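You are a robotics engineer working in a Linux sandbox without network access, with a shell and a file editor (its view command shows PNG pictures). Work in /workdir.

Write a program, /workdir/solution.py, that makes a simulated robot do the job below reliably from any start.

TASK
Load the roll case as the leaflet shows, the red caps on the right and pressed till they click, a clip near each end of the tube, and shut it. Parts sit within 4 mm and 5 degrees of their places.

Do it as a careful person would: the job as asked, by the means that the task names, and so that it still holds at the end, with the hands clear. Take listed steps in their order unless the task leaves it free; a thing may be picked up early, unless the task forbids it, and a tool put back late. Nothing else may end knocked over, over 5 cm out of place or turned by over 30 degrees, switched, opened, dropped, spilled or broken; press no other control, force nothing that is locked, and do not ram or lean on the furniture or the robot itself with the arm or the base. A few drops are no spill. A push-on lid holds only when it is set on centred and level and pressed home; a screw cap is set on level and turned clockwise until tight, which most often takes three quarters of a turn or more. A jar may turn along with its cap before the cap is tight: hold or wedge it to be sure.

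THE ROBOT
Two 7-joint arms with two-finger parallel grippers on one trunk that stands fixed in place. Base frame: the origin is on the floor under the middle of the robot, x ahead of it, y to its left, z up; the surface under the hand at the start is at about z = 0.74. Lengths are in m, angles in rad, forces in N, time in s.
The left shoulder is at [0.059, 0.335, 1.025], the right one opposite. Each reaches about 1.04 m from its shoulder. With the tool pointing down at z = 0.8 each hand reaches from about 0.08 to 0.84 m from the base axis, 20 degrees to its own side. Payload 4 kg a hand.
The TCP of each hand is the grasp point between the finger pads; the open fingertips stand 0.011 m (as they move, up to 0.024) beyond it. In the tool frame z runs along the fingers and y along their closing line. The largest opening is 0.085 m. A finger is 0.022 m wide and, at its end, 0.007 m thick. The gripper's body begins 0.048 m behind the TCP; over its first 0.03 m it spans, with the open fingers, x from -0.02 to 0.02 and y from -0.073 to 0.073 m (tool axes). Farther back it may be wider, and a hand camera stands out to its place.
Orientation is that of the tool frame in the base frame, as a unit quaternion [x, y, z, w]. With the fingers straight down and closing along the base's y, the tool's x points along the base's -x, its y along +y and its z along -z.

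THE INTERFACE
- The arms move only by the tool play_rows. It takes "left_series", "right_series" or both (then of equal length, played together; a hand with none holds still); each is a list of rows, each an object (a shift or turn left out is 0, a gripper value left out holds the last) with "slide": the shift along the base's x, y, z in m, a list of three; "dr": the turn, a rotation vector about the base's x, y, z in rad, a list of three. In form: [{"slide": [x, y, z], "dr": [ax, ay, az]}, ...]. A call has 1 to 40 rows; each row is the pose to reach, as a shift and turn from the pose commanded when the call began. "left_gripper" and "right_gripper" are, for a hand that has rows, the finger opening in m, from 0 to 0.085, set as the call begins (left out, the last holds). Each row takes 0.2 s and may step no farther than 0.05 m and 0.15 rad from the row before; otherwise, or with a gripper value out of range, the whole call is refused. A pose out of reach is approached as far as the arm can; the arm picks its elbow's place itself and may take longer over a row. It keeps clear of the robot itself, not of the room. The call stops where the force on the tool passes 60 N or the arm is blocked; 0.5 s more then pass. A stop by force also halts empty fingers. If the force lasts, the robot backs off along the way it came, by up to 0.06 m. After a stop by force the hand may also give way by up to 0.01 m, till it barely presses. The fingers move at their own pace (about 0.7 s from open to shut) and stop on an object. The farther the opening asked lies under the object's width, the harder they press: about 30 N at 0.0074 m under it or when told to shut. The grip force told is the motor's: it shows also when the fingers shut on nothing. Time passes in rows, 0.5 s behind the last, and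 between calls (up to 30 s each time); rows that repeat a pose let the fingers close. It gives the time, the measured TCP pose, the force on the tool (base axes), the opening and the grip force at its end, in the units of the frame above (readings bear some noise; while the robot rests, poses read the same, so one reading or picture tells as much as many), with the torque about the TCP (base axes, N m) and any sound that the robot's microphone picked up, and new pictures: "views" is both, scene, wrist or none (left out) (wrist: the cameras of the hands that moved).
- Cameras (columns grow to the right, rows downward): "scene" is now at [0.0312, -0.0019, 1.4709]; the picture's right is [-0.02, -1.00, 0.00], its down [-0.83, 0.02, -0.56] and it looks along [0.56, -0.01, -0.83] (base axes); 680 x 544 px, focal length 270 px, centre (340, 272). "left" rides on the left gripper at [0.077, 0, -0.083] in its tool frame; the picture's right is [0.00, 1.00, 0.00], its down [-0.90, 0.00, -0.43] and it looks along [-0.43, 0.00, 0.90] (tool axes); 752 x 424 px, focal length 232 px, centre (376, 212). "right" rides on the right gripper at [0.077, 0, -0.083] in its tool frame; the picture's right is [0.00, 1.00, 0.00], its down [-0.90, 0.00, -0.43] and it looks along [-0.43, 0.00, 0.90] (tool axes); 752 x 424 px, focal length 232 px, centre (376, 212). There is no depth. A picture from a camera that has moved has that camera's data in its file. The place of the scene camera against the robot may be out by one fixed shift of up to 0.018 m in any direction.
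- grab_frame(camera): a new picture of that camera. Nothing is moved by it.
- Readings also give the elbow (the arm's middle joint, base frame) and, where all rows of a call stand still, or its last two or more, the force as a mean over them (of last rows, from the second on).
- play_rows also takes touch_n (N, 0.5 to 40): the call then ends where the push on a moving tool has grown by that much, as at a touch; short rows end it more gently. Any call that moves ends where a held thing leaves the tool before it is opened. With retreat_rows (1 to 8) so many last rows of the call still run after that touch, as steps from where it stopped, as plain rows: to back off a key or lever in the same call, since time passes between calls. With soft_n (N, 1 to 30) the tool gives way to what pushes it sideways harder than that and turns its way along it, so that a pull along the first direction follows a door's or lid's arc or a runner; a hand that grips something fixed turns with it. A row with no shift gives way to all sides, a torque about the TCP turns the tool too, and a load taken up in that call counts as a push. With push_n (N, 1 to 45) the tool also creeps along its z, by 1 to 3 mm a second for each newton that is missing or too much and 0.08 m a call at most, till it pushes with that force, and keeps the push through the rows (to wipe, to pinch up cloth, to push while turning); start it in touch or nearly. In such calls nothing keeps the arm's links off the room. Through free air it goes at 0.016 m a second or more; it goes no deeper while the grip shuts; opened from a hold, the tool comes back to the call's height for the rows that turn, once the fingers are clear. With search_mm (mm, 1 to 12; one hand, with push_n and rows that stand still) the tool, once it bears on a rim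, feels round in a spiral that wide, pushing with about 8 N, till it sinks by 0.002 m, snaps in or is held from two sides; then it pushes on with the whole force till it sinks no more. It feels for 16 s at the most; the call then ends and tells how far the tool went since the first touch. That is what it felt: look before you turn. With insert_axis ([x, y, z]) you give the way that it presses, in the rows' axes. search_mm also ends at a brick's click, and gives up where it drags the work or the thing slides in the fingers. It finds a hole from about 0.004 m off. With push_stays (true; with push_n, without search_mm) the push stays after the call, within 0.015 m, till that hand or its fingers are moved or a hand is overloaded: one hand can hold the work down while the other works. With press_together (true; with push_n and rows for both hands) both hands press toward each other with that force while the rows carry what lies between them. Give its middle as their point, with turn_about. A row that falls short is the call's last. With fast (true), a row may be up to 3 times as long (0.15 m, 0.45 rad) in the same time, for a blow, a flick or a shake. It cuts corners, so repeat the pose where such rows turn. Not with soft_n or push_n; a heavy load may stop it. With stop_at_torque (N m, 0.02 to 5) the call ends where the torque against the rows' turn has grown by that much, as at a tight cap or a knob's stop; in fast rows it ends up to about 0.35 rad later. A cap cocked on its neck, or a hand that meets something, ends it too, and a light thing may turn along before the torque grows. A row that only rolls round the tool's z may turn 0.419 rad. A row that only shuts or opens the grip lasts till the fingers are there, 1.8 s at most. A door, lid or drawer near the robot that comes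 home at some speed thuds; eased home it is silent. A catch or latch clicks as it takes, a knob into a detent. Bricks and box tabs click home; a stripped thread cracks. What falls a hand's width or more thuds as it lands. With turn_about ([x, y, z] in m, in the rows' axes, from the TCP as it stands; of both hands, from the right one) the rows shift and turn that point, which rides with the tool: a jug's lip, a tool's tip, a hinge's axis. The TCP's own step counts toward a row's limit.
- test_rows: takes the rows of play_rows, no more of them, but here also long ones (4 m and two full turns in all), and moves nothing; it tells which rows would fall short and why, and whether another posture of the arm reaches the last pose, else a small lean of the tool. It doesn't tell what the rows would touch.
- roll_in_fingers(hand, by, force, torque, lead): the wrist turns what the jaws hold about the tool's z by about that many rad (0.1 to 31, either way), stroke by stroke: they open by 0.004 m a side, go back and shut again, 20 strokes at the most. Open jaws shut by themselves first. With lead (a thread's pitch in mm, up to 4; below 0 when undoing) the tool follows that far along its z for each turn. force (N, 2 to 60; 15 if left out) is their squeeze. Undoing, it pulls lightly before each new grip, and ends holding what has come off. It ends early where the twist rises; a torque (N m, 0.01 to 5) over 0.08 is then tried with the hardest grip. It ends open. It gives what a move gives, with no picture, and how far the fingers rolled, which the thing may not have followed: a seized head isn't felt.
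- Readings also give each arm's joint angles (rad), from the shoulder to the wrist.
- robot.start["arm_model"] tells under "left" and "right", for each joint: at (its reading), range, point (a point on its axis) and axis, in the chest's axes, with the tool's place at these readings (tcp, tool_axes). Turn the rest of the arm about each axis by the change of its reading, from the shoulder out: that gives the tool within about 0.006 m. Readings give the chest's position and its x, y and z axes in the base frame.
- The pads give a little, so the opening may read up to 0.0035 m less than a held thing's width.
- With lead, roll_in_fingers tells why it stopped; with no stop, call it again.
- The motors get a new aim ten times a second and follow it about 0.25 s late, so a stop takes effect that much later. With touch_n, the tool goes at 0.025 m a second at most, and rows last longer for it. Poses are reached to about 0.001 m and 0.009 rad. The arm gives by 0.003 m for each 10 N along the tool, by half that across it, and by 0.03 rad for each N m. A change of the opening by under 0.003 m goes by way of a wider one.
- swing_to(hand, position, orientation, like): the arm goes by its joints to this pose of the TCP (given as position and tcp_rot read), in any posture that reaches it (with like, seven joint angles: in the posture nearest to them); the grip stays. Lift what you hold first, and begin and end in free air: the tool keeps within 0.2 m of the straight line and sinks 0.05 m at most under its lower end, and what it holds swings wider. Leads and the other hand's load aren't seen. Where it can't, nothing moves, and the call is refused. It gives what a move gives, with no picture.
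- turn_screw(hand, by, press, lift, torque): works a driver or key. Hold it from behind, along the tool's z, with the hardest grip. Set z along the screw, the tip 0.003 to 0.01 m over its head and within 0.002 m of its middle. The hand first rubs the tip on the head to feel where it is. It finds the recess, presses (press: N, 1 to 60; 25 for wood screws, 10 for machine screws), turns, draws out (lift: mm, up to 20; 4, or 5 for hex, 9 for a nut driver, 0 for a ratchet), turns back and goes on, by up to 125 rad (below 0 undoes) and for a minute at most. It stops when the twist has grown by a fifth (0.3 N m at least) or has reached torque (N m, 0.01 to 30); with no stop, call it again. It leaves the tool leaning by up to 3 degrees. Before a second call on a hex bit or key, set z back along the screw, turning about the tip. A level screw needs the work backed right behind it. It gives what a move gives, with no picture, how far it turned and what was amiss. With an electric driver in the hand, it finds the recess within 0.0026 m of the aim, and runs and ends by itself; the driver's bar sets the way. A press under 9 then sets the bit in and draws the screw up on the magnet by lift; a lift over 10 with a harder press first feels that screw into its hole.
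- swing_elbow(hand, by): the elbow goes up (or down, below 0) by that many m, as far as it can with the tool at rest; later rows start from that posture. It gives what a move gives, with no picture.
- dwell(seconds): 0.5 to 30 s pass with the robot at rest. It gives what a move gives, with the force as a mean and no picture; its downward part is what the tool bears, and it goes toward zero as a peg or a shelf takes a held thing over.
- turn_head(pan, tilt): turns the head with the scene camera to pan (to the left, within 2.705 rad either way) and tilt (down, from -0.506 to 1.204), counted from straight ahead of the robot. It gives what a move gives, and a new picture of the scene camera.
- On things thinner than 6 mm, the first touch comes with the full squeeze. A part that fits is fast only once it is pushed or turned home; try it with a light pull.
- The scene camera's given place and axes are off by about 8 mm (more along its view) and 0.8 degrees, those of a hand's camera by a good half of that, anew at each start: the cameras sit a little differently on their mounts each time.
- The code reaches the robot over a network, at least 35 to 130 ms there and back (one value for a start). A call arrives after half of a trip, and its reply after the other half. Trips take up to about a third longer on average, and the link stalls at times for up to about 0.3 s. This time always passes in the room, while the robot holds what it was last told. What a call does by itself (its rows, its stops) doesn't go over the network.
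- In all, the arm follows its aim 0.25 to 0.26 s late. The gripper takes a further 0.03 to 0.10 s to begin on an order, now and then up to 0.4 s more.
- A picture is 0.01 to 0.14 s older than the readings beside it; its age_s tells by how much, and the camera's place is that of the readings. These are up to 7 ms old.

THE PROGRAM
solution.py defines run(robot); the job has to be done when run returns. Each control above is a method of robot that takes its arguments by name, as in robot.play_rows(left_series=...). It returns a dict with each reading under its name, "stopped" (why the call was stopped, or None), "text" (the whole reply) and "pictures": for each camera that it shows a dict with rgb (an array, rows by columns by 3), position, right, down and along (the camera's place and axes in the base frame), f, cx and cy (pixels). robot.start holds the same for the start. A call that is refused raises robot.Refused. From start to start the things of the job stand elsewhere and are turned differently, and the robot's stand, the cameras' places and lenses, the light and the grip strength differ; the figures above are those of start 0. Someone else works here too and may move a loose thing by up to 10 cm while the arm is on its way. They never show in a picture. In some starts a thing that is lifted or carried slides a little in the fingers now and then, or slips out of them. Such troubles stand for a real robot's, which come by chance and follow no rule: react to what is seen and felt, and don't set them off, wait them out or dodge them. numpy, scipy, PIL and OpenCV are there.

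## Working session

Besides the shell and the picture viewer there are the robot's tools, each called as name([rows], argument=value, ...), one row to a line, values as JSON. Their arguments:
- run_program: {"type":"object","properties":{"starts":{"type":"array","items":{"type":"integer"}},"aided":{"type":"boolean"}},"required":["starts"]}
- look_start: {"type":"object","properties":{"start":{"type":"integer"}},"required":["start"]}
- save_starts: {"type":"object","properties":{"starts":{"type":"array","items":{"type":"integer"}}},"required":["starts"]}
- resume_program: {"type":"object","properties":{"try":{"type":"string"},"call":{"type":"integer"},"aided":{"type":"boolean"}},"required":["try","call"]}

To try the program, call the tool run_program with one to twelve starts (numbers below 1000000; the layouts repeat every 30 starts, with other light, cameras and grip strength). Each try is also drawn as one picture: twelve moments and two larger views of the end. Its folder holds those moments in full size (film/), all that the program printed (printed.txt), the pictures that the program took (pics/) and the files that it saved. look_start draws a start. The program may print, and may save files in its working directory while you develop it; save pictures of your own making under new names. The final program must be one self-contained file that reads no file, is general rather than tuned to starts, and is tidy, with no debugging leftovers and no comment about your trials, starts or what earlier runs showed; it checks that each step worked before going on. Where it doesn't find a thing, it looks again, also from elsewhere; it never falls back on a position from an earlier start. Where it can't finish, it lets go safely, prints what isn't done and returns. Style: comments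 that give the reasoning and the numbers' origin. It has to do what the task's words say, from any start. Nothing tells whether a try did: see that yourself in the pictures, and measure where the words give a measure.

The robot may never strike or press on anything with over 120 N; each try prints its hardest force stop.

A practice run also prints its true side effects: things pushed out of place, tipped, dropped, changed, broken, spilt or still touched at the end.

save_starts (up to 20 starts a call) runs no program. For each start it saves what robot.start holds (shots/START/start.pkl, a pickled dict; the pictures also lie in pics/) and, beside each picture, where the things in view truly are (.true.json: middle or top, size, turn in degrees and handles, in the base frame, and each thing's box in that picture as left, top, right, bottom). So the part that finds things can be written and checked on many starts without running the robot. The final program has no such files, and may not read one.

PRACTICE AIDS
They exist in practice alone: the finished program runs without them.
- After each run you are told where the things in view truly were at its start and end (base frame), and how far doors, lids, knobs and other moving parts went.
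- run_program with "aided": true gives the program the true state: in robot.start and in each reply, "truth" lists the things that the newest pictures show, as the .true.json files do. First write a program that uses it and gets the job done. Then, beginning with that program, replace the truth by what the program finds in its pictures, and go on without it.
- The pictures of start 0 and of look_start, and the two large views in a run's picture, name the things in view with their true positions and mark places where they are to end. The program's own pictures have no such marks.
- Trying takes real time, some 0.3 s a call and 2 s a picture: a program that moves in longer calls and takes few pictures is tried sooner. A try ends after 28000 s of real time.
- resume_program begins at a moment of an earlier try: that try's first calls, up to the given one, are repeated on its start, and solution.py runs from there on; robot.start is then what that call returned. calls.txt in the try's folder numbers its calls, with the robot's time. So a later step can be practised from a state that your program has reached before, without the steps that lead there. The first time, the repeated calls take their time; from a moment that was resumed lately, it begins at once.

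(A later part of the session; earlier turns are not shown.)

View /workdir/runs/058_start929/film.png

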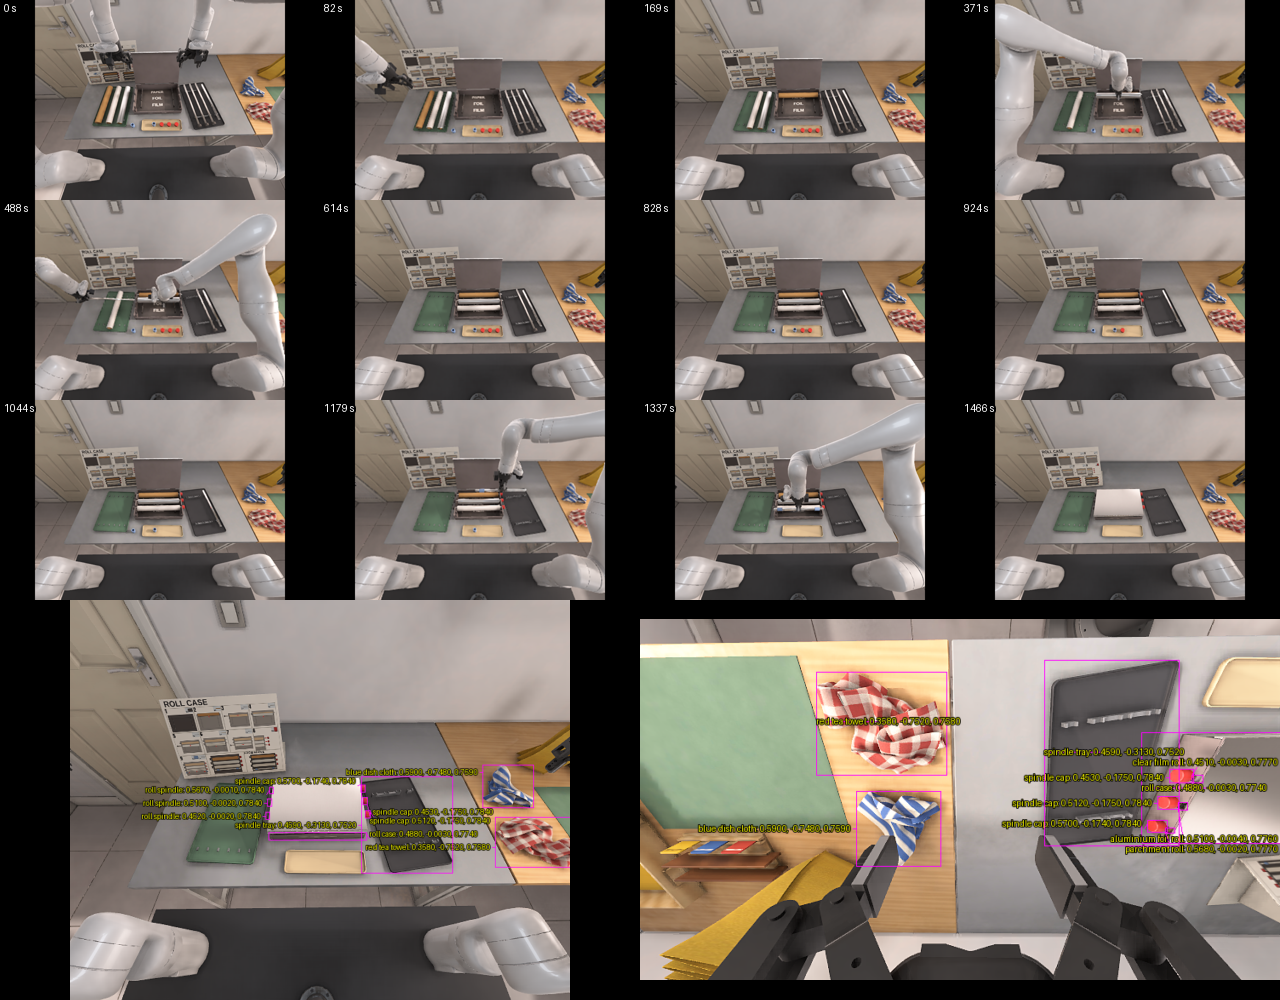

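```bash
cd /workdir && cp solution.py dev/solution_tidy_1430.py && ls runs/058_start929 && head -5 runs/058_start929/calls.txt | cut -c1-300; for d in runs/058_*; do echo "$d clicks $(grep -ci click $d/calls.txt) thuds $(grep -ci thud $d/calls.txt)"; done; sed -n 1,420p solution.py
```

```text
calls.txt
film
film.png
pics
printed.txt
solution.py
1 1.6 s swing_elbow
2 3.0 s play_rows
3 4.2 s play_rows
4 6.1 s play_rows
5 6.9 s play_rows
runs/058_start728 clicks 0 thuds 0
runs/058_start734 clicks 0 thuds 0
runs/058_start738 clicks 0 thuds 0
runs/058_start742 clicks 0 thuds 0
runs/058_start752 clicks 0 thuds 0
runs/058_start760 clicks 0 thuds 0
runs/058_start776 clicks 0 thuds 0
runs/058_start783 clicks 0 thuds 0
runs/058_start819 clicks 0 thuds 0
runs/058_start851 clicks 0 thuds 0
runs/058_start887 clicks 0 thuds 0
runs/058_start929 clicks 0 thuds 0
"""Loads the roll case in the leaflet's order, and shuts it.

For each roll, from the back: the left hand lays it in its cradle; the right lifts it to the slots;
the left feeds a spindle through from the left. Then the right presses on the three caps, and holds
the tube while the left slides on the clips. The tube is laid in, the clips and rolls are measured
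and shifted to their places, and the lid is eased down till it clicks.

Every part is found anew just before it is fetched, and looked at once more from just above. A step
that fails puts back what the hands hold, and is tried again.

Where the numbers come from: sizes and places within the case are measured from pictures of the
parts and of the leaflet; those of the hand and its camera are the robot's data. A picture's score
is taken as a match from about midway between that of a true match and that of bare ground. Touch
limits start at 2.5 N, above the force readings' noise of 1 N. A sideways push that is not backed by
the other hand stays within the 8 N at which the case begins to slide on the table.
"""
import math
from contextlib import suppress

import cv2
import numpy as np
from scipy import ndimage, optimize
from scipy.spatial.transform import Rotation

# Lengths are in mm and angles in degrees, except where the robot is spoken to.
TABLE = 740.0
X, Y, Z = np.eye(3)
DOWN = np.diag([-1.0, 1.0, -1.0])       # fingers straight down, closing along the base's y


class Trouble(Exception):
    """A step did not work out. It may be tried again."""


def vec(*values):
    return np.array(values, float)


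def norm(v):
    return float(np.linalg.norm(v))


def unit(v):
    return v / norm(v)


def spin(vector):
    """Rotation matrix of a rotation vector in degrees."""
    return Rotation.from_rotvec(np.radians(vector)).as_matrix()


def spin_of(matrix):
    return np.degrees(Rotation.from_matrix(matrix).as_rotvec())


def heading(v):
    return math.degrees(math.atan2(v[1], v[0]))


def across(axis, lean=0.0):
    """Tool axes for gripping a rod from above: x along it, then rolled round it by lean."""
    z = spin(axis * lean) @ unit(axis * axis[2] - Z)
    return np.column_stack([axis, np.cross(z, axis), z])


def round_about(distance, a, b):
    """Shifts to try one after another: none, then this far to six sides in the plane of a and b."""
    return [0 * a] + [distance * (a * math.cos(t) + b * math.sin(t)) for t in np.radians((0, 180, 60, 240, 120, 300))]


class Pose:
    """A frame: origin p and axes R (as columns)."""

    def __init__(self, p, R):
        self.p, self.R = np.asarray(p, float), R

    def at(self, *xyz):
        return self.p + self.R @ vec(*xyz)

    def world(self, points):
        return self.p + np.asarray(points) @ self.R.T

    def local(self, points):
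        return (np.asarray(points) - self.p) @ self.R

    def moved(self, shift):
        return Pose(self.p + shift, self.R)

    def back(self, distance):
        return self.moved(-distance * self.R[:, 2])


def placing(offset, point, R):
    """The tool pose with axes R that brings a spot given in tool axes to a point."""
    return Pose(point - R @ offset, R)


# ---------------------------------------------------------------- the parts
# The case's frame: origin on the table under its middle, x to the hinge, y to the left.

WALL, RIM = 162.0, 68.0                 # outer face and top of the side walls, 5 mm thick
SLOT_Z, CRADLE_Z = 44.0, 36.0           # axis of a spindle in its slots, of a roll in its cradle
POCKET_X, POCKET_Z = -90.0, 51.5        # axis of the tube in its pockets
HINGE, LID, LID_OPEN = vec(112, 0, 68), 227.0, 112.0
CLIP_Y = 113.0                          # the clips' middles in the leaflet's view from above
HEAD = 14.0                             # length of a spindle's head
FINGER = 23.0                           # nearly shut fingertips stand this far beyond the TCP


class Kind:
    """A sort of part. All are cylinders."""

    def __init__(self, name, width, length):
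        self.name, self.width, self.length = name, width, length


PAPER = Kind("parchment roll", 38, 300)
FOIL = Kind("aluminium foil roll", 37, 300)
FILM = Kind("clear film roll", 37, 300)
SPINDLE = Kind("roll spindle", 12, 356)
TUBE = Kind("guide tube", 14, 310)
CAP = Kind("spindle cap", 26, 20)
CLIP = Kind("guide clip", 21.5, 30)
LANES = ((PAPER, 79.0), (FOIL, 21.0), (FILM, -37.0))    # the leaflet's order, and x of the slots


class Part:
    """A cylinder's middle and axis. The axis points to a spindle's tip and a cap's mouth.
    The score tells how clearly it was seen."""

    def __init__(self, kind, p, axis, score=0.0):
        self.kind, self.p, self.axis, self.score = kind, p, axis, score

    def end(self, side=1):
        return self.p + self.axis * side * self.kind.length / 2

    def within(self, frame):
        return Part(self.kind, frame.local(self.p), self.axis @ frame.R)

    def out_of(self, frame):
        return Part(self.kind, frame.world(self.p), frame.R @ self.axis)

    def toward(self, direction):
        return Part(self.kind, self.p, self.axis * (1 if self.axis @ direction >= 0 else -1), self.score)

    def gripped(self, tool):
        """The part in tool axes, once the flat pads have centred and squared it."""
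        return Part(self.kind, tool.local(self.p) * (1, 0, 1), unit(self.axis @ tool.R * (1, 0, 1)))


def carrying(held, p, axis, lean):
    """The tool pose that gives a part held as `held` (tool axes) the middle p and this axis."""
    in_tool = np.column_stack([held.axis, Y, np.cross(held.axis, Y)])
    return placing(held.p, p, across(axis, lean) @ in_tool.T)


# ---------------------------------------------------------------- the arms

POSTURE = vec(-1.5, 0.65, -1.3, 1.4, 0.6, 1.6, 1.5)     # joint angles of either arm when parked


class Hand:
    """One arm with its gripper and camera."""

    def __init__(self, robot, side, reading):
        self.robot, self.side, self.reading = robot, side, reading
        self.sign = 1 if side == "left" else -1
        self.shoulder = vec(59, 335 * self.sign, 1025)
        self.rest = vec(400, 600 * self.sign, 1070)     # out of the other arm's way and the head's sight
        self.aim = self.pose                # where the tool was last asked to be
        self.mount = np.zeros(6)            # the camera's error on its mount
        self.heard = ""
        self.trail = []                     # while it holds something: its way through free air since the grip

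    @property
    def pose(self):
        return Pose(1000 * np.array(self.reading[self.side + "_position"]),
                    Rotation.from_quat(self.reading[self.side + "_tcp_rot"]).as_matrix())

    @property
    def gap(self):
        return 1000 * self.reading[self.side + "_finger_gap"]

    @property
    def force(self):
        return np.array(self.reading[self.side + "_ft_force"])

    @property
    def parked(self):
        return norm(self.aim.p - self.rest) < 5

    def split(self, R):
        """R as (lean, yaw). The last joint allows about 30 degrees of yaw one way and 300
        the other, mirrored between the arms, so the yaw is counted within that range."""
        axis = np.cross(-Z, R[:, 2])
        lean = axis / max(norm(axis), 1e-9) * math.degrees(math.atan2(norm(axis), -R[2, 2]))
        yaw = heading((spin(-lean) @ R @ DOWN)[:, 0])
        return np.append(lean, self.sign * ((self.sign * yaw + 45) % 360 - 45))

    def path(self, way, step, about):
        """Poses row by row through the waypoints; the spot `about` (tool axes) goes straight."""
        poses, last = [], self.aim
        for goal in way:
            a, b = self.split(last.R), self.split(goal.R)
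            p, q = last.world(about), goal.world(about)
            angle = math.radians(norm(b[:3] - a[:3]) + abs(b[3] - a[3]))
            count = math.ceil(max(1, angle / 0.14 - 0.02, (norm(q - p) + angle * norm(about)) / step))
            for share in np.arange(1, count + 1) / count:
                c = a + (b - a) * share
                pose = placing(about, p + (q - p) * share, spin(c[:3]) @ spin(Z * c[3]) @ DOWN)
                poses.append(self.drawn_in(pose, max(200, self.stretch(last), self.stretch(goal))))
            last = goal
        return poses

    def series(self, poses, origin):
        rows, last = [], np.zeros(3)
        for pose in poses:
            turn = spin_of(pose.R @ origin.R.T)
            if norm(turn - last) > 180:     # past half a turn the vector has flipped
                turn -= 360 * unit(turn)
            rows.append({"slide": ((pose.p - origin.p) / 1000).tolist(), "dr": np.radians(turn).tolist()})
            last = turn
        return {self.side + "_series": rows}

    def play(self, poses, origin, **options):
        """One call of rows. Tells whether it ran to its end."""
        reply = self.robot.play_rows(**self.series(poses, origin), **options)
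        self.reading.update(reply)
        self.heard += " ".join(line for line in reply["text"].splitlines() if line.startswith("heard"))
        stop = reply["stopped"] or ""
        if stop or "out of reach" in reply["text"]:
            self.aim = self.pose
            # Fingertips that only rode on a thing are also told that it has left them.
            if "as much as was asked" not in stop and (self.trail or "left the tool" not in stop):
                raise Trouble(f"the {self.side} hand stopped short: {stop or 'out of reach'}")
        if self.trail and self.gap < 4:
            raise Trouble(f"the {self.side} hand has lost what it held")
        return not stop

    def go(self, *way, grip=None, step=45, touch=None, hold=0, about=np.zeros(3)):
        """Move through the waypoints. False if a touch (in N) ended the move early."""
        if norm(self.aim.p - self.pose.p) > 15:     # a stop of the other arm has shifted this one
            self.aim = self.pose
        poses = self.path(way, step, about)
        poses += poses[-1:] * hold
        options = {} if touch is None else {"touch_n": touch}
        if grip is not None:
            options[self.side + "_gripper"] = grip / 1000
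        for first in range(0, len(poses), 20):      # 20 rows keep a call's turn under 180 degrees
            rows = poses[first:first + 20]
            if not self.play(rows, self.aim, **options):
                return False
            self.aim = rows[-1]
        return True

    def grip(self, opening):
        self.go(self.aim, grip=opening)
        self.trail = [] if opening else [self.aim]

    def lift(self, *way):
        self.go(*way)
        self.trail += way

    def settle(self, about=np.zeros(3), within=0.8):
        """Friction in the joints leaves the tool a few mm off; ask again for what is missing.
        The correction stays in force for the moves that follow."""
        goal = self.aim
        for _ in range(4):
            if norm(goal.world(about) - self.pose.world(about)) < within:
                break
            self.aim = self.pose
            self.go(goal, hold=1)

    def stretch(self, pose):
        """How far the wrist, 310 mm behind the TCP, is from the middle of its range (mm).
        It can be 245 to 735 mm from the shoulder."""
        return abs(norm(pose.back(310).p - self.shoulder) - 490)

    def drawn_in(self, pose, limit=200):
        """The pose, shifted level toward the shoulder if the arm would be stretched too far."""
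        out = pose.back(310).p - self.shoulder
        allowed = math.sqrt(max((490 + limit) ** 2 - out[2] ** 2, 0))
        return pose.moved(-unit(out * vec(1, 1, 0)) * max(0.0, norm(out[:2]) - allowed))

    def can(self, *way):
        """Whether the arm can follow the waypoints from where it is."""
        if any(self.stretch(pose) > 232 for pose in way):
            return False
        poses = self.path(way, 150, np.zeros(3))
        poses = [poses[k] for k in np.unique(np.linspace(0, len(poses) - 1, 40).round().astype(int))]
        reply = self.robot.test_rows(**self.series(poses, self.aim))
        return not reply.get(self.side + " hand would fall short")

    def choose(self, ways):
        """The first of several lists of waypoints that the arm can follow."""
        ways = list(ways)
        for way in ways:
            if self.can(*way):
                return way
        self.park()                         # which also sets the arm's posture right
        for way in ways:
            if self.can(*way):
                return way
        raise Trouble(f"out of the {self.side} hand's reach")

    def rise(self, height=TABLE + 190):
        """The pose straight above the present one at which it is safe to travel."""
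        return self.aim.moved(Z * max(0.0, height - self.aim.p[2]))

    def swivel(self):
        """How far the elbow is swung outward from its highest place (degrees), and how far
        that place is above the middle of the elbow's circle (mm)."""
        line = unit(self.pose.back(310).p - self.shoulder)
        out = unit(np.cross(Z, line))
        up = np.cross(line, out)
        elbow = 1000 * np.array(self.reading[self.side + "_elbow"]) - self.shoulder
        return (math.degrees(math.atan2(elbow @ out * self.sign, elbow @ up)),
                math.hypot(elbow @ out, elbow @ up) * up[2])

    def trim_elbow(self):
        """Rows let the elbow drift. Over the top, the shoulder or the wrist turns inside out
        and runs into its stops later, so the elbow is kept some 45 degrees outward."""
        angle, height = self.swivel()
        if 3 < angle < 33 or angle > 70 and self.aim.R[2, 2] < -0.8:
            by = height * (math.cos(math.radians(47)) - math.cos(math.radians(angle)))
            self.reading.update(self.robot.swing_elbow(hand=self.side, by=by / 1000))

    def travel(self, *way, grip=None):
        """A long move through free air. The elbow drifts about as far as the arm turns round the
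        shoulder, so it is trimmed every 20 degrees of that, or every six rows."""
        def bearing(pose):
            return heading(pose.back(310).p - self.shoulder)

        poses = self.path(way, 45, np.zeros(3))
        while poses:
            count = 1
            while count < min(6, len(poses)) and abs(bearing(poses[count]) - bearing(self.aim)) < 20:
                count += 1
            self.trim_elbow()
            self.go(*poses[:count], grip=grip, step=48)
            if self.trail:
                self.trail += poses[:count]
            del poses[:count]
        self.trim_elbow()

    def swing_home(self):
        """Go to the resting place by the joints, which sets the arm's posture right."""
        for yaw in (135, 45, 225):
            pose = Pose(self.rest, spin(Z * yaw * self.sign) @ DOWN)
            try:
                self.reading.update(self.robot.swing_to(
                    hand=self.side, position=(pose.p / 1000).tolist(), like=POSTURE.tolist(),
                    orientation=Rotation.from_matrix(pose.R).as_quat().tolist()))
            except self.robot.Refused:
                continue
            self.aim = pose
            return

    def park(self):
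        if self.swivel()[0] < 3 and self.aim.p[0] < 400:    # rows cannot bring the elbow back over the top
            self.go(self.rise(1020))
            self.swing_home()
        if not self.parked:
            yaw = np.clip(self.sign * self.split(self.aim.R)[3], 0, 230) * self.sign
            try:
                self.travel(self.rise(), Pose(self.rest, spin(Z * yaw) @ DOWN))
            except Trouble:
                pass                        # a joint is at its end; the swing gets round that
        angles = np.array(self.reading[self.side + "_joint angles"])
        if abs(angles - POSTURE)[:6].max() > 0.9 or angles[6] < -2 or not self.parked:
            self.swing_home()


# ---------------------------------------------------------------- pictures

def grid(origin, down, right, rows, columns):
    """Points origin + r * down + c * right for all given r and c."""
    return origin + np.asarray(rows)[:, None, None] * down + np.asarray(columns)[None, :, None] * right


def steps(half, step=1.0):
    """Evenly spaced values from -half to half, with 0 among them."""
    return np.arange(-round(half / step), round(half / step) + 1) * step


def peak(values, places):
    """The place of the greatest value, between the samples if need be."""
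    k = int(np.argmax(values))
    if 0 < k < len(values) - 1:
        a, b, c = values[k - 1:k + 2]
        return places[k] + (places[1] - places[0]) * (a - c) / min(2 * (a - 2 * b + c), -1e-9)
    return places[k]


class Picture:
    """A pinhole camera's picture. `mount` corrects the camera's given place (3 shifts, 3 turns)."""

    def __init__(self, shot, mount):
        rgb = np.asarray(shot["rgb"], np.float32) / 255
        # An overexposed picture is toned down toward a mean of 0.55, which brings its colours back.
        self.rgb = 255 * rgb ** max(1, math.log(0.55) / math.log(np.clip(rgb.mean(), 0.1, 0.9)))
        self.given = Pose(1000 * np.array(shot["position"]),
                          np.column_stack([shot["right"], shot["down"], shot["along"]]))
        self.f, self.centre = shot["f"], vec(shot["cx"], shot["cy"]) - 0.5
        self.correct(mount)

    def correct(self, mount):
        self.eye = Pose(self.given.world(mount[:3]), self.given.R @ spin(mount[3:]))

    def pixels(self, points):
        q = self.eye.local(points)
        return self.centre + self.f * q[..., :2] / np.maximum(q[..., 2:], 1)

    def spot(self, pixel, z):
        """Where the ray of a pixel meets the height z."""
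        ray = self.eye.R @ np.append((pixel - self.centre) / self.f, 1)
        return self.eye.p + ray * (z - self.eye.p[2]) / min(ray[2], -0.01)

    def colours(self, points):
        """The colours seen at a grid of points."""
```

```bash
cd /workdir && sed -n 1130,1586p solution.py
```

```text
    def pick_fitting(self, hand, kind):
        """Pick a cap or a clip where the fingers have most room. Gives it in tool axes.
        A cap is taken by a leaning hand, which then clears the table with the cap level. The pads'
        lower corners stay above the tray's rim, which is 10 mm high.
        What lies flat is taken from one end, to be held much like what stands."""
        part, picture = self.sight.fitting(hand, kind)
        others = [other for sort in (CAP, CLIP) for other in spot_fittings(picture, sort, part.p, 70)
                  if other.score > 0.09 and norm(other.p - part.p) > 15]
        opening, best_lean = kind.width + 11, 0
        if abs(part.axis[2]) < 0.5:
            best_lean = 50
            grasps = [placing(vec(-4, 0, FINGER - 5), part.p, across(part.axis * way) @ spin(Y * lean))
                      for way in (1, -1) for lean in (50, 35, 20)]
        else:
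            grasps = [placing(vec(6, 0, FINGER + 0.5) if kind is CAP else Z * (FINGER - 2 + lean / 5), part.p,
                              spin(Z * yaw * hand.sign) @ spin(Y * -lean) @ DOWN)
                      for yaw in range(-20, 290, 10) for lean in ((22,) if kind is CAP else (0, 15))]

        def cost(pose):
            """Crowding and a repeat of a failed grasp count most, an awkward arm least."""
            lean_and_yaw = hand.split(pose.R)
            likeness = [pose.R[:, 1] @ other.R[:, 1] for other in self.tried
                        if norm(pose.at(0, 0, FINGER) - other.at(0, 0, FINGER)) < 20]
            return (max(clutter(picture, part, pose), 0.05) * 500 + max(0, 6 - finger_room(others, pose, opening)) * 20
                    + sum(140 + 70 * like for like in likeness if abs(like) > 0.9)
                    + max(0, hand.stretch(pose) - 170) / 2 + abs(lean_and_yaw[3] * hand.sign - 90) / 25
                    + abs(norm(lean_and_yaw[:3]) - best_lean))

        grasps = sorted((pose for pose in grasps if self.sight.clear_of_case(pose, opening)), key=cost)
        hover, pose = hand.choose([pose.back(90), pose] for pose in grasps)
        hand.travel(hover)
        self.tried.append(pose)
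        held = self.take(hand, part, pose, opening)
        hand.lift(hand.aim.moved(Z * 90))
        return held.toward(Z + X)

    # ------------------------------------------------------------ rolls and spindles

    def show(self, held):
        """The left hand holds a rod before the lid, for the right camera to see how it sits.
        The rod's end is kept near the robot's middle, where the right arm has room to look."""
        end = np.clip(-85 - self.case.p[1], -90, 40)
        pose = carrying(held, self.case.at(15, end + held.kind.length / 2, 170), -self.case.R[:, 1], 0)
        if held.kind is SPINDLE:            # its tip is swung clear of the lid before it is carried over
            turned = self.left.drawn_in(Pose(self.left.aim.p, pose.R))
            self.left.travel(turned, pose.moved(-70 * self.case.R[:, 0]))
        self.left.travel(pose)
        held, _ = self.sight.held_rod(self.left, self.right, held)
        self.right.park()
        return held

    def lay_roll(self, kind, x):
        hand = self.left
        held = self.show(self.pick_rod(hand, kind))
        # No finger fits between the back roll and the back wall: that roll is set on the
        # front slope of its cradle by a leaning hand, and rolls home.
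        x, z, lean = (x - 10, CRADLE_Z + 6, 35) if x > 50 else (x, CRADLE_Z, 15)

        def above(height):
            return carrying(held, self.case.at(x, 0, z + height), -self.case.R[:, 1], lean)

        hand.travel(above(70))
        hand.settle()
        hand.go(above(-1), touch=3)
        if norm(hand.pose.p - above(0).p) > 7:
            raise Trouble(f"the {kind.name} did not go down into its cradle")
        self.sight.check_case()
        hand.grip(kind.width + 8)
        self.done, self.sight.empty = True, False
        hand.go(hand.aim.back(70))
        hand.park()

    def roll_at(self, x, y, z):
        """The pose in which the right hand has the roll of lane x at this place."""
        return carrying(self.roll, self.case.at(x, y, z), self.case.R[:, 1], -self.roll_lean(x))

    @staticmethod
    def roll_lean(x):
        """At the back, the far finger has to pass over the back wall."""
        return 52 if x > 50 else 25

    def lift_roll(self, kind, x):
        """The right hand lifts a roll till the bottom of its core is level with the slots' bottoms."""
        hand, (roll, _) = self.right, self.sight.laid(kind, x, CRADLE_Z)
        pose = self.in_case(x - 1, -35, CRADLE_Z, 1, self.roll_lean(x), 16)
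        hand.travel(pose.back(80), grip=46)
        self.roll = Part(kind, vec(self.take(hand, roll, pose, 46, confirm=False).p[0], 0, 16), X)
        hand.go(self.roll_at(x, 0, 55), step=10)
        hand.settle()

    def thread_spindle(self, kind, x):
        """A spindle that does not go in has mostly sagged in the fingers, and is looked at again."""
        held = self.pick_rod(self.left, SPINDLE)
        for _ in range(4):
            held = self.show(held)
            if self.feed_spindle(held, kind, x):
                return
            self.withdraw(self.right)
        raise Trouble("the spindle did not slide through the roll")

    def feed_spindle(self, held, kind, x):
        """Feed a spindle through the left slot into the roll, as far as the fingers can take it."""
        left = self.left

        def feed(depth, lean):
            # The core leaves 8 mm of play. It is used to keep the head high and near at first,
            # clear of the roll tray and the leaflet's stand.
            slope = min(5, math.degrees(5.5 / max(depth, 1)))
            axis = self.case.R @ spin(Z * slope * (x > 50) * 0.8) @ spin(X * slope) @ -Y
            return carrying(held, self.case.at(x, WALL, 57) + axis * (depth - SPINDLE.length / 2), axis, lean)

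        depths = (12, 30, 60, 90, 140, 220, held.end()[0] - 20)
        way = left.choose([feed(-10, lean).moved(Z * 60 - X * 20), feed(-10, lean)] + [feed(d, lean) for d in depths]
                          for lean in ((25, 35, 15) if x > 50 else (15, 25, 0)))
        left.travel(way[0])
        self.sight.check_case()
        self.lift_roll(kind, x)
        left.go(way[1])
        left.settle(about=held.end(), within=1.5)
        if not left.go(*way[2:], touch=8):
            left.go(*(pose for pose in way[:1:-1] if (pose.p - left.aim.p) @ self.case.R[:, 1] > 0), way[1], way[0])
            return False
        left.grip(28)
        self.done = True
        left.go(left.aim.back(45))
        return True

    def behind_head(self, x, gap, z):
        """The nearly shut left fingers, their edge this gap behind the head of a spindle at home."""
        return self.in_case(x, WALL + HEAD + 11 + gap, z, -1, max(0, x / 4), 18)

    def push_spindle(self, kind, x):
        """Push the spindle's tip out through the right slot, and let the roll down."""
        left, right = self.left, self.right
        if not right.trail:
            self.lift_roll(kind, x)
            left.travel(self.behind_head(x, 57, 190), grip=8)
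        left.go(self.behind_head(x, 57, 95), self.behind_head(x, 57, 59), grip=8)
        for shift in round_about(2.5, self.case.R[:, 0], Z):
            right.go(self.roll_at(x, 0, 55).moved(shift))
            if left.go(self.behind_head(x, 16, 56), self.behind_head(x, 3, 50), touch=8):
                break
            left.go(self.behind_head(x, 40, 58))
        else:
            raise Trouble("the spindle did not pass the right wall")
        # Pressing the cap on will push the spindle, and the roll with it, some 3 mm to the left.
        right.go(self.roll_at(x, -3, CRADLE_Z + 1.5), step=6)
        left.go(self.behind_head(x, -2, 47), touch=3)
        left.go(left.aim.moved(self.case.R[:, 1] * 10), left.rise())
        right.grip(46)
        self.done = True
        right.go(right.aim.back(80))
        right.park()
        left.park()

    def trim(self, what, measure, mend):
        """Shift parts along the case, the worst first, till all are well within the 4 mm allowed.
        A look is good to 1 mm. Work on one part may jog the others, so all are measured each time."""
        for limit in (1.6, 1.6, 1.6, 2, 2, 2.5, 3):
            place, off = max(measure(), key=lambda entry: abs(entry[1]))
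            if abs(off) < limit:
                return self.right.park()
            mend(place, off)
        raise Trouble(f"the {what} do not stay in their places")

    def centre_rolls(self):
        """No finger fits round the back roll now, so the fingertips ride on a roll's shoulders and drag it."""
        hand = self.right

        def measure():
            return [(x, self.case.local(self.sight.laid(kind, x, CRADLE_Z + 1)[0].p)[1]) for kind, x in LANES]

        def drag(x, off):
            pose = self.in_case(x, -35, CRADLE_Z + 1, 1, 22, FINGER + 12)
            hand.travel(pose.back(40), grip=28)
            hand.go(pose.back(8))
            hand.go(pose.back(-6), touch=3)
            hand.go(hand.aim.back(-1))      # some 3 N more, for the pads to hold
            hand.go(hand.aim.moved(self.case.R[:, 1] * -off), step=1.5)
            hand.grip(36)
            hand.go(hand.aim.back(40))

        self.trim("rolls", measure, drag)

    # ------------------------------------------------------------ caps

    def press_cap(self, x):
        """The left fingers back the spindle's head, or the press would slide the whole case."""
        left, right = self.left, self.right
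        held = self.pick_fitting(right, CAP)
        axis = self.case.R[:, 1]

        def cap_at(short, lean):
            return carrying(held, self.case.at(x, -WALL - 11 - short, SLOT_Z), axis, lean)

        way = right.choose([cap_at(70, lean).moved(Z * 110), cap_at(28, lean).moved(Z * 60), cap_at(24, lean),
                            cap_at(-4, lean)] for lean in (0, -15, -30, 15))
        right.travel(*way[:2])
        self.sight.check_case()
        right.go(way[2])
        left.travel(self.behind_head(x, 14, 190), grip=8)
        left.go(self.behind_head(x, 14, 47))
        left.go(self.behind_head(x, -2, 47), touch=2.5)
        right.settle(about=held.p)
        right.heard = ""
        for shift in round_about(3, Z, self.case.R[:, 0]):
            right.go(way[2].moved(shift))
            right.go(way[3].moved(shift), touch=14)
            for _ in range(3):
                if "snap" not in right.heard and norm(right.force) < 20:
                    right.go(right.aim.moved(axis * 2.5), hold=1)
            # Without the snap, only a cap that stands a light pull is on.
            if "snap" in right.heard or self.stands_pull(right, way[2].moved(shift)):
                break
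        else:
            raise Trouble("the cap did not click")
        left.go(left.aim.moved(axis * 15))
        right.grip(36)
        self.done = True
        right.go(right.aim.back(50))
        left.park()
        right.park()

    def stands_pull(self, hand, goal):
        """Ease off the push, then pull with less than the 8 N at which the case slides."""
        hand.go(hand.pose.moved(unit(goal.p - hand.pose.p) * 3))
        return not hand.go(goal, touch=5)

    # ------------------------------------------------------------ the tube and its clips

    def hold_out(self, side, aside=0):
        """The right hand holds one end of the tube out to the left: near the robot's middle and
        some 0.5 m ahead, where both arms have room. Gives the tube, its axis toward that end."""
        x, y = np.clip(480 - self.case.p[0], -110, 20), np.clip(-140 - self.case.p[1], -190, -110)
        z = 190 - 0.3 * x                   # seen from the front, it then has the plain lid behind it
        self.right.travel(carrying(self.tube, self.case.at(x, y - aside, z), self.case.R[:, 1] * side, 0))
        return self.tube.out_of(self.right.pose).toward(Y)

    def has_clip(self, side):
        """Look at one end of the tube, and at how the tube sits in the fingers."""
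        self.hold_out(side)
        self.tube, picture = self.sight.held_rod(self.right, self.left, self.tube)
        self.left.park()
        return bears_clip(picture, self.tube.out_of(self.right.pose).toward(Y))

    def fit_clip(self, side):
        left = self.left
        self.hold_out(side, 190)            # out there it turns clear of the lid
        if self.has_clip(side):
            return
        self.hold_out(side, 190)
        clip = self.pick_fitting(left, CLIP)
        left.park()
        for shift in round_about(1.8, Z, self.case.R[:, 0]):
            if self.slide_clip_on(clip, self.hold_out(side), shift):
                break
            self.has_clip(side)             # the touch may have turned the tube in the fingers
        else:
            raise Trouble("the clip did not go on")
        if not self.has_clip(side):
            raise Trouble("the clip is not on the tube")

    def slide_clip_on(self, clip, tube, shift):
        """The clip meets the tube's end at 170 mm from its middle, and slides on with under 2 N
        or not at all. Tells whether it did; if not, the left hand still holds it."""
        left = self.left

        def clip_at(y, lean):
            return carrying(clip, tube.p + tube.axis * y + shift, -tube.axis, lean)

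        way = left.choose([clip_at(240, lean).moved(Z * 40), clip_at(186, lean), clip_at(158, lean),
                           clip_at(CLIP_Y, lean)] for lean in (0, 30, -30, 50, -50))
        left.travel(*way[:2])
        left.settle(about=clip.p, within=0.6)
        slid = left.go(way[2], touch=4, step=5) and left.go(way[3], touch=7)
        if slid:
            left.settle(about=clip.p)
            left.grip(34)
        left.go(left.aim.moved(tube.axis * ((way[1].p - left.aim.p) @ tube.axis + 15)), step=20)
        left.park()
        return slid

    def fit_tube(self):
        self.tube = self.pick_rod(self.right, TUBE)
        for side in (-1, 1):
            self.attempt(self.fit_clip, side, hands=[self.left])
        for y in (0, 2, -2, 0, 4, -4):      # it has 2 mm of play at each end
            if self.lay_tube(y):
                return
            self.has_clip(1)                # an end that met the rim has turned it in the fingers
        raise Trouble("the tube did not go down into its pockets")

    def lay_tube(self, y):
        """The pockets are hardly wider than the tube, which often comes to rest on their lead-ins,
        up to 12 mm high, and rolls in when it is let go. With an end on the rim it is as high,
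        and stays so: the fingertips feel for that, and take it up again."""
        hand = self.right

        def above(height):
            return carrying(self.tube, self.case.at(POCKET_X, y, POCKET_Z + height), self.case.R[:, 1], 0)

        hand.travel(above(60))
        self.sight.check_case()
        hand.go(above(28))
        hand.settle()
        if hand.go(above(-12), touch=3) or not -5 < hand.pose.p[2] - above(0).p[2] < 14:
            hand.go(above(60))
            return False
        hand.grip(24)
        top = self.in_case(POCKET_X, 0, POCKET_Z + TUBE.width / 2, 1, 0, FINGER)
        hand.go(top.back(25))
        hand.grip(5)
        hand.go(top.back(-8), touch=3, step=3)
        high = hand.pose.p[2] - top.p[2]
        hand.go(top.back(25))
        self.done = abs(high) < 5
        if self.done:
            hand.go(top.back(80))
        else:
            pose = self.in_case(POCKET_X, 0, POCKET_Z + high, 1, 0, 15)
            self.tube = self.take(hand, Part(TUBE, pose.at(0, 0, 15), pose.R[:, 0]), pose, 27, confirm=False)
            hand.lift(pose.back(30), pose.back(70))
        return self.done

    def place_clips(self):
        """The clips can still be slid along the tube where it lies."""
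        hand = self.right

        def measure():
            tube, picture = self.sight.laid(TUBE, POCKET_X, POCKET_Z)
            places = [place + self.case.local(tube.p)[1] for place in clip_places(picture, tube)]
            if not places or min(places) > -30 or max(places) < 30:
                raise Trouble("a clip is not seen on the tube")
            return [(CLIP_Y, max(places) - CLIP_Y), (-CLIP_Y, min(places) + CLIP_Y)]

        def slide(y, off):
            pose = self.in_case(POCKET_X, y + off, POCKET_Z, 1, 0, 18)
            hand.travel(pose.back(70), grip=32)
            self.take(hand, Part(CLIP, pose.at(0, 0, 18), pose.R[:, 0]), pose, 32, confirm=False)
            hand.go(hand.aim.moved(self.case.R[:, 1] * -off), step=3)
            hand.grip(32)
            hand.go(hand.aim.back(70))

        self.trim("clips", measure, slide)

    # ------------------------------------------------------------ the lid

    def swing_lid(self):
        """The lid's edge rides loosely between the fingers: the far one pushes it on till it
        sinks by its own weight, the near one lets it down. The open lid slants against the far
        finger, so that any slack lets its edge run off the fingertip: there the hand reaches
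        deeper, and takes up the slack before the swing."""
        def edge(hand, y, angle, offset):
            lean = 32 + 16 * (1 - angle / LID_OPEN)
            point = HINGE + Y * y + spin(Y * angle) @ (-X * LID)
            pose = self.in_case(*point, -hand.sign, lean, min(7, 12 - angle / 10))
            return pose.moved(self.case.R @ spin(Y * -lean) @ X * offset)

        def way(hand, y):
            # The lid's angle, and the offset of the 45 mm gap's middle from its edge, away from the robot.
            spots = ((112, -12), (112, -20), (104, -21), (96, -21), (88, -21), (75, -19), (60, -14), (45, 0),
                     (30, 16), (15, 16), (6, 16), (1, 16))
            arc = [edge(hand, y, *spot) for spot in spots]
            return [arc[0].back(66), *arc, edge(hand, y, 0, 16).back(40)]

        hand, y = min(((hand, y) for hand in (self.left, self.right) for y in range(-120, 121, 30)),
                      key=lambda c: max(c[0].stretch(pose) for pose in way(*c)) + abs(c[1]) / 5)
        poses = way(hand, y)
        hand.grip(45)
        hand.travel(poses[0])
        self.sight.check_case()
        hand.go(poses[1], touch=4)
        self.sight.lid_touched = True
        hand.go(poses[2], touch=4)
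        hand.go(*poses[3:-3], step=12)
        hand.go(*poses[-3:], step=5)
        hand.park()

    def shut_lid(self):
        def clicked():
            return "click" in self.left.heard + self.right.heard

        self.left.heard = self.right.heard = ""
        if not self.lid_down:
            self.swing_lid()
        if not clicked():
            hand, pose = self.right, self.in_case(-95, 0, RIM + 4, 1, 10, FINGER)      # over the catch
            hand.travel(pose.moved(Z * 130), grip=8)
            self.lid_down = not hand.go(pose.moved(Z * -4), touch=20)
            hand.park()
        if not clicked():
            raise Trouble("the lid did not click shut")

    # ------------------------------------------------------------ the whole

    def withdraw(self, hand):
        """Put back what a hand holds, the way it came, and take the hand aside."""
        way, hand.trail = hand.trail[::-1], []
        try:
            if way and hand.gap > 5:
                hand.go(*way[:-2], step=48)
                hand.go(*way[-2:], touch=4)
        except self.troubles:               # the way back is barred: set it down where it is
            hand.go(hand.aim.moved(Z * (TABLE + FINGER - hand.aim.p[2])), touch=4)
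        hand.grip(min(85, hand.gap + 9))
        if hand.aim.p[2] < TABLE + 150:
            hand.go(hand.aim.back(50))
        hand.park()

    def clear_away(self, hands):
        """An empty hand goes first: it may be in the other's way back. One that is held up tries again."""
        for hand in 2 * sorted(hands, key=lambda hand: bool(hand.trail)):
            if hand.trail or not hand.parked:
                with suppress(*self.troubles):
                    self.withdraw(hand)
        if not all(hand.parked for hand in hands):
            raise Trouble("a hand cannot get clear")

    def attempt(self, step, *arguments, hands=()):
        """Try a step up to four times. Each try finds its parts anew."""
        for tries_left in (3, 2, 1, 0):
            self.done = False
            try:
                if self.left.parked and self.right.parked:
                    self.sight.follow_case()
                return step(*arguments)
            except self.troubles as trouble:
                print(trouble)
                self.clear_away(hands or [self.right, self.left])
                if self.done:
                    return None
                if not tries_left:
                    raise

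    def run(self):
        plan = [("find the case", self.sight.survey)]
        for kind, x in LANES:
            plan += [(f"lay the {kind.name} in", self.lay_roll, kind, x),
                     ("thread its spindle", self.thread_spindle, kind, x), ("push it home", self.push_spindle, kind, x)]
        plan += [(f"cap the spindle of the {kind.name}", self.press_cap, x) for kind, x in LANES]
        plan += [("put the clips on the tube and lay it in", self.fit_tube),
                 ("set the clips' places", self.place_clips), ("centre the rolls", self.centre_rolls),
                 ("shut the lid", self.shut_lid)]
        try:
            self.left.park()
            self.right.park()
            while plan:
                self.attempt(*plan[0][1:])
                del plan[0]
        except self.troubles:
            print("Not done: " + "; ".join(entry[0] for entry in plan))


def run(robot):
    Job(robot).run()
```

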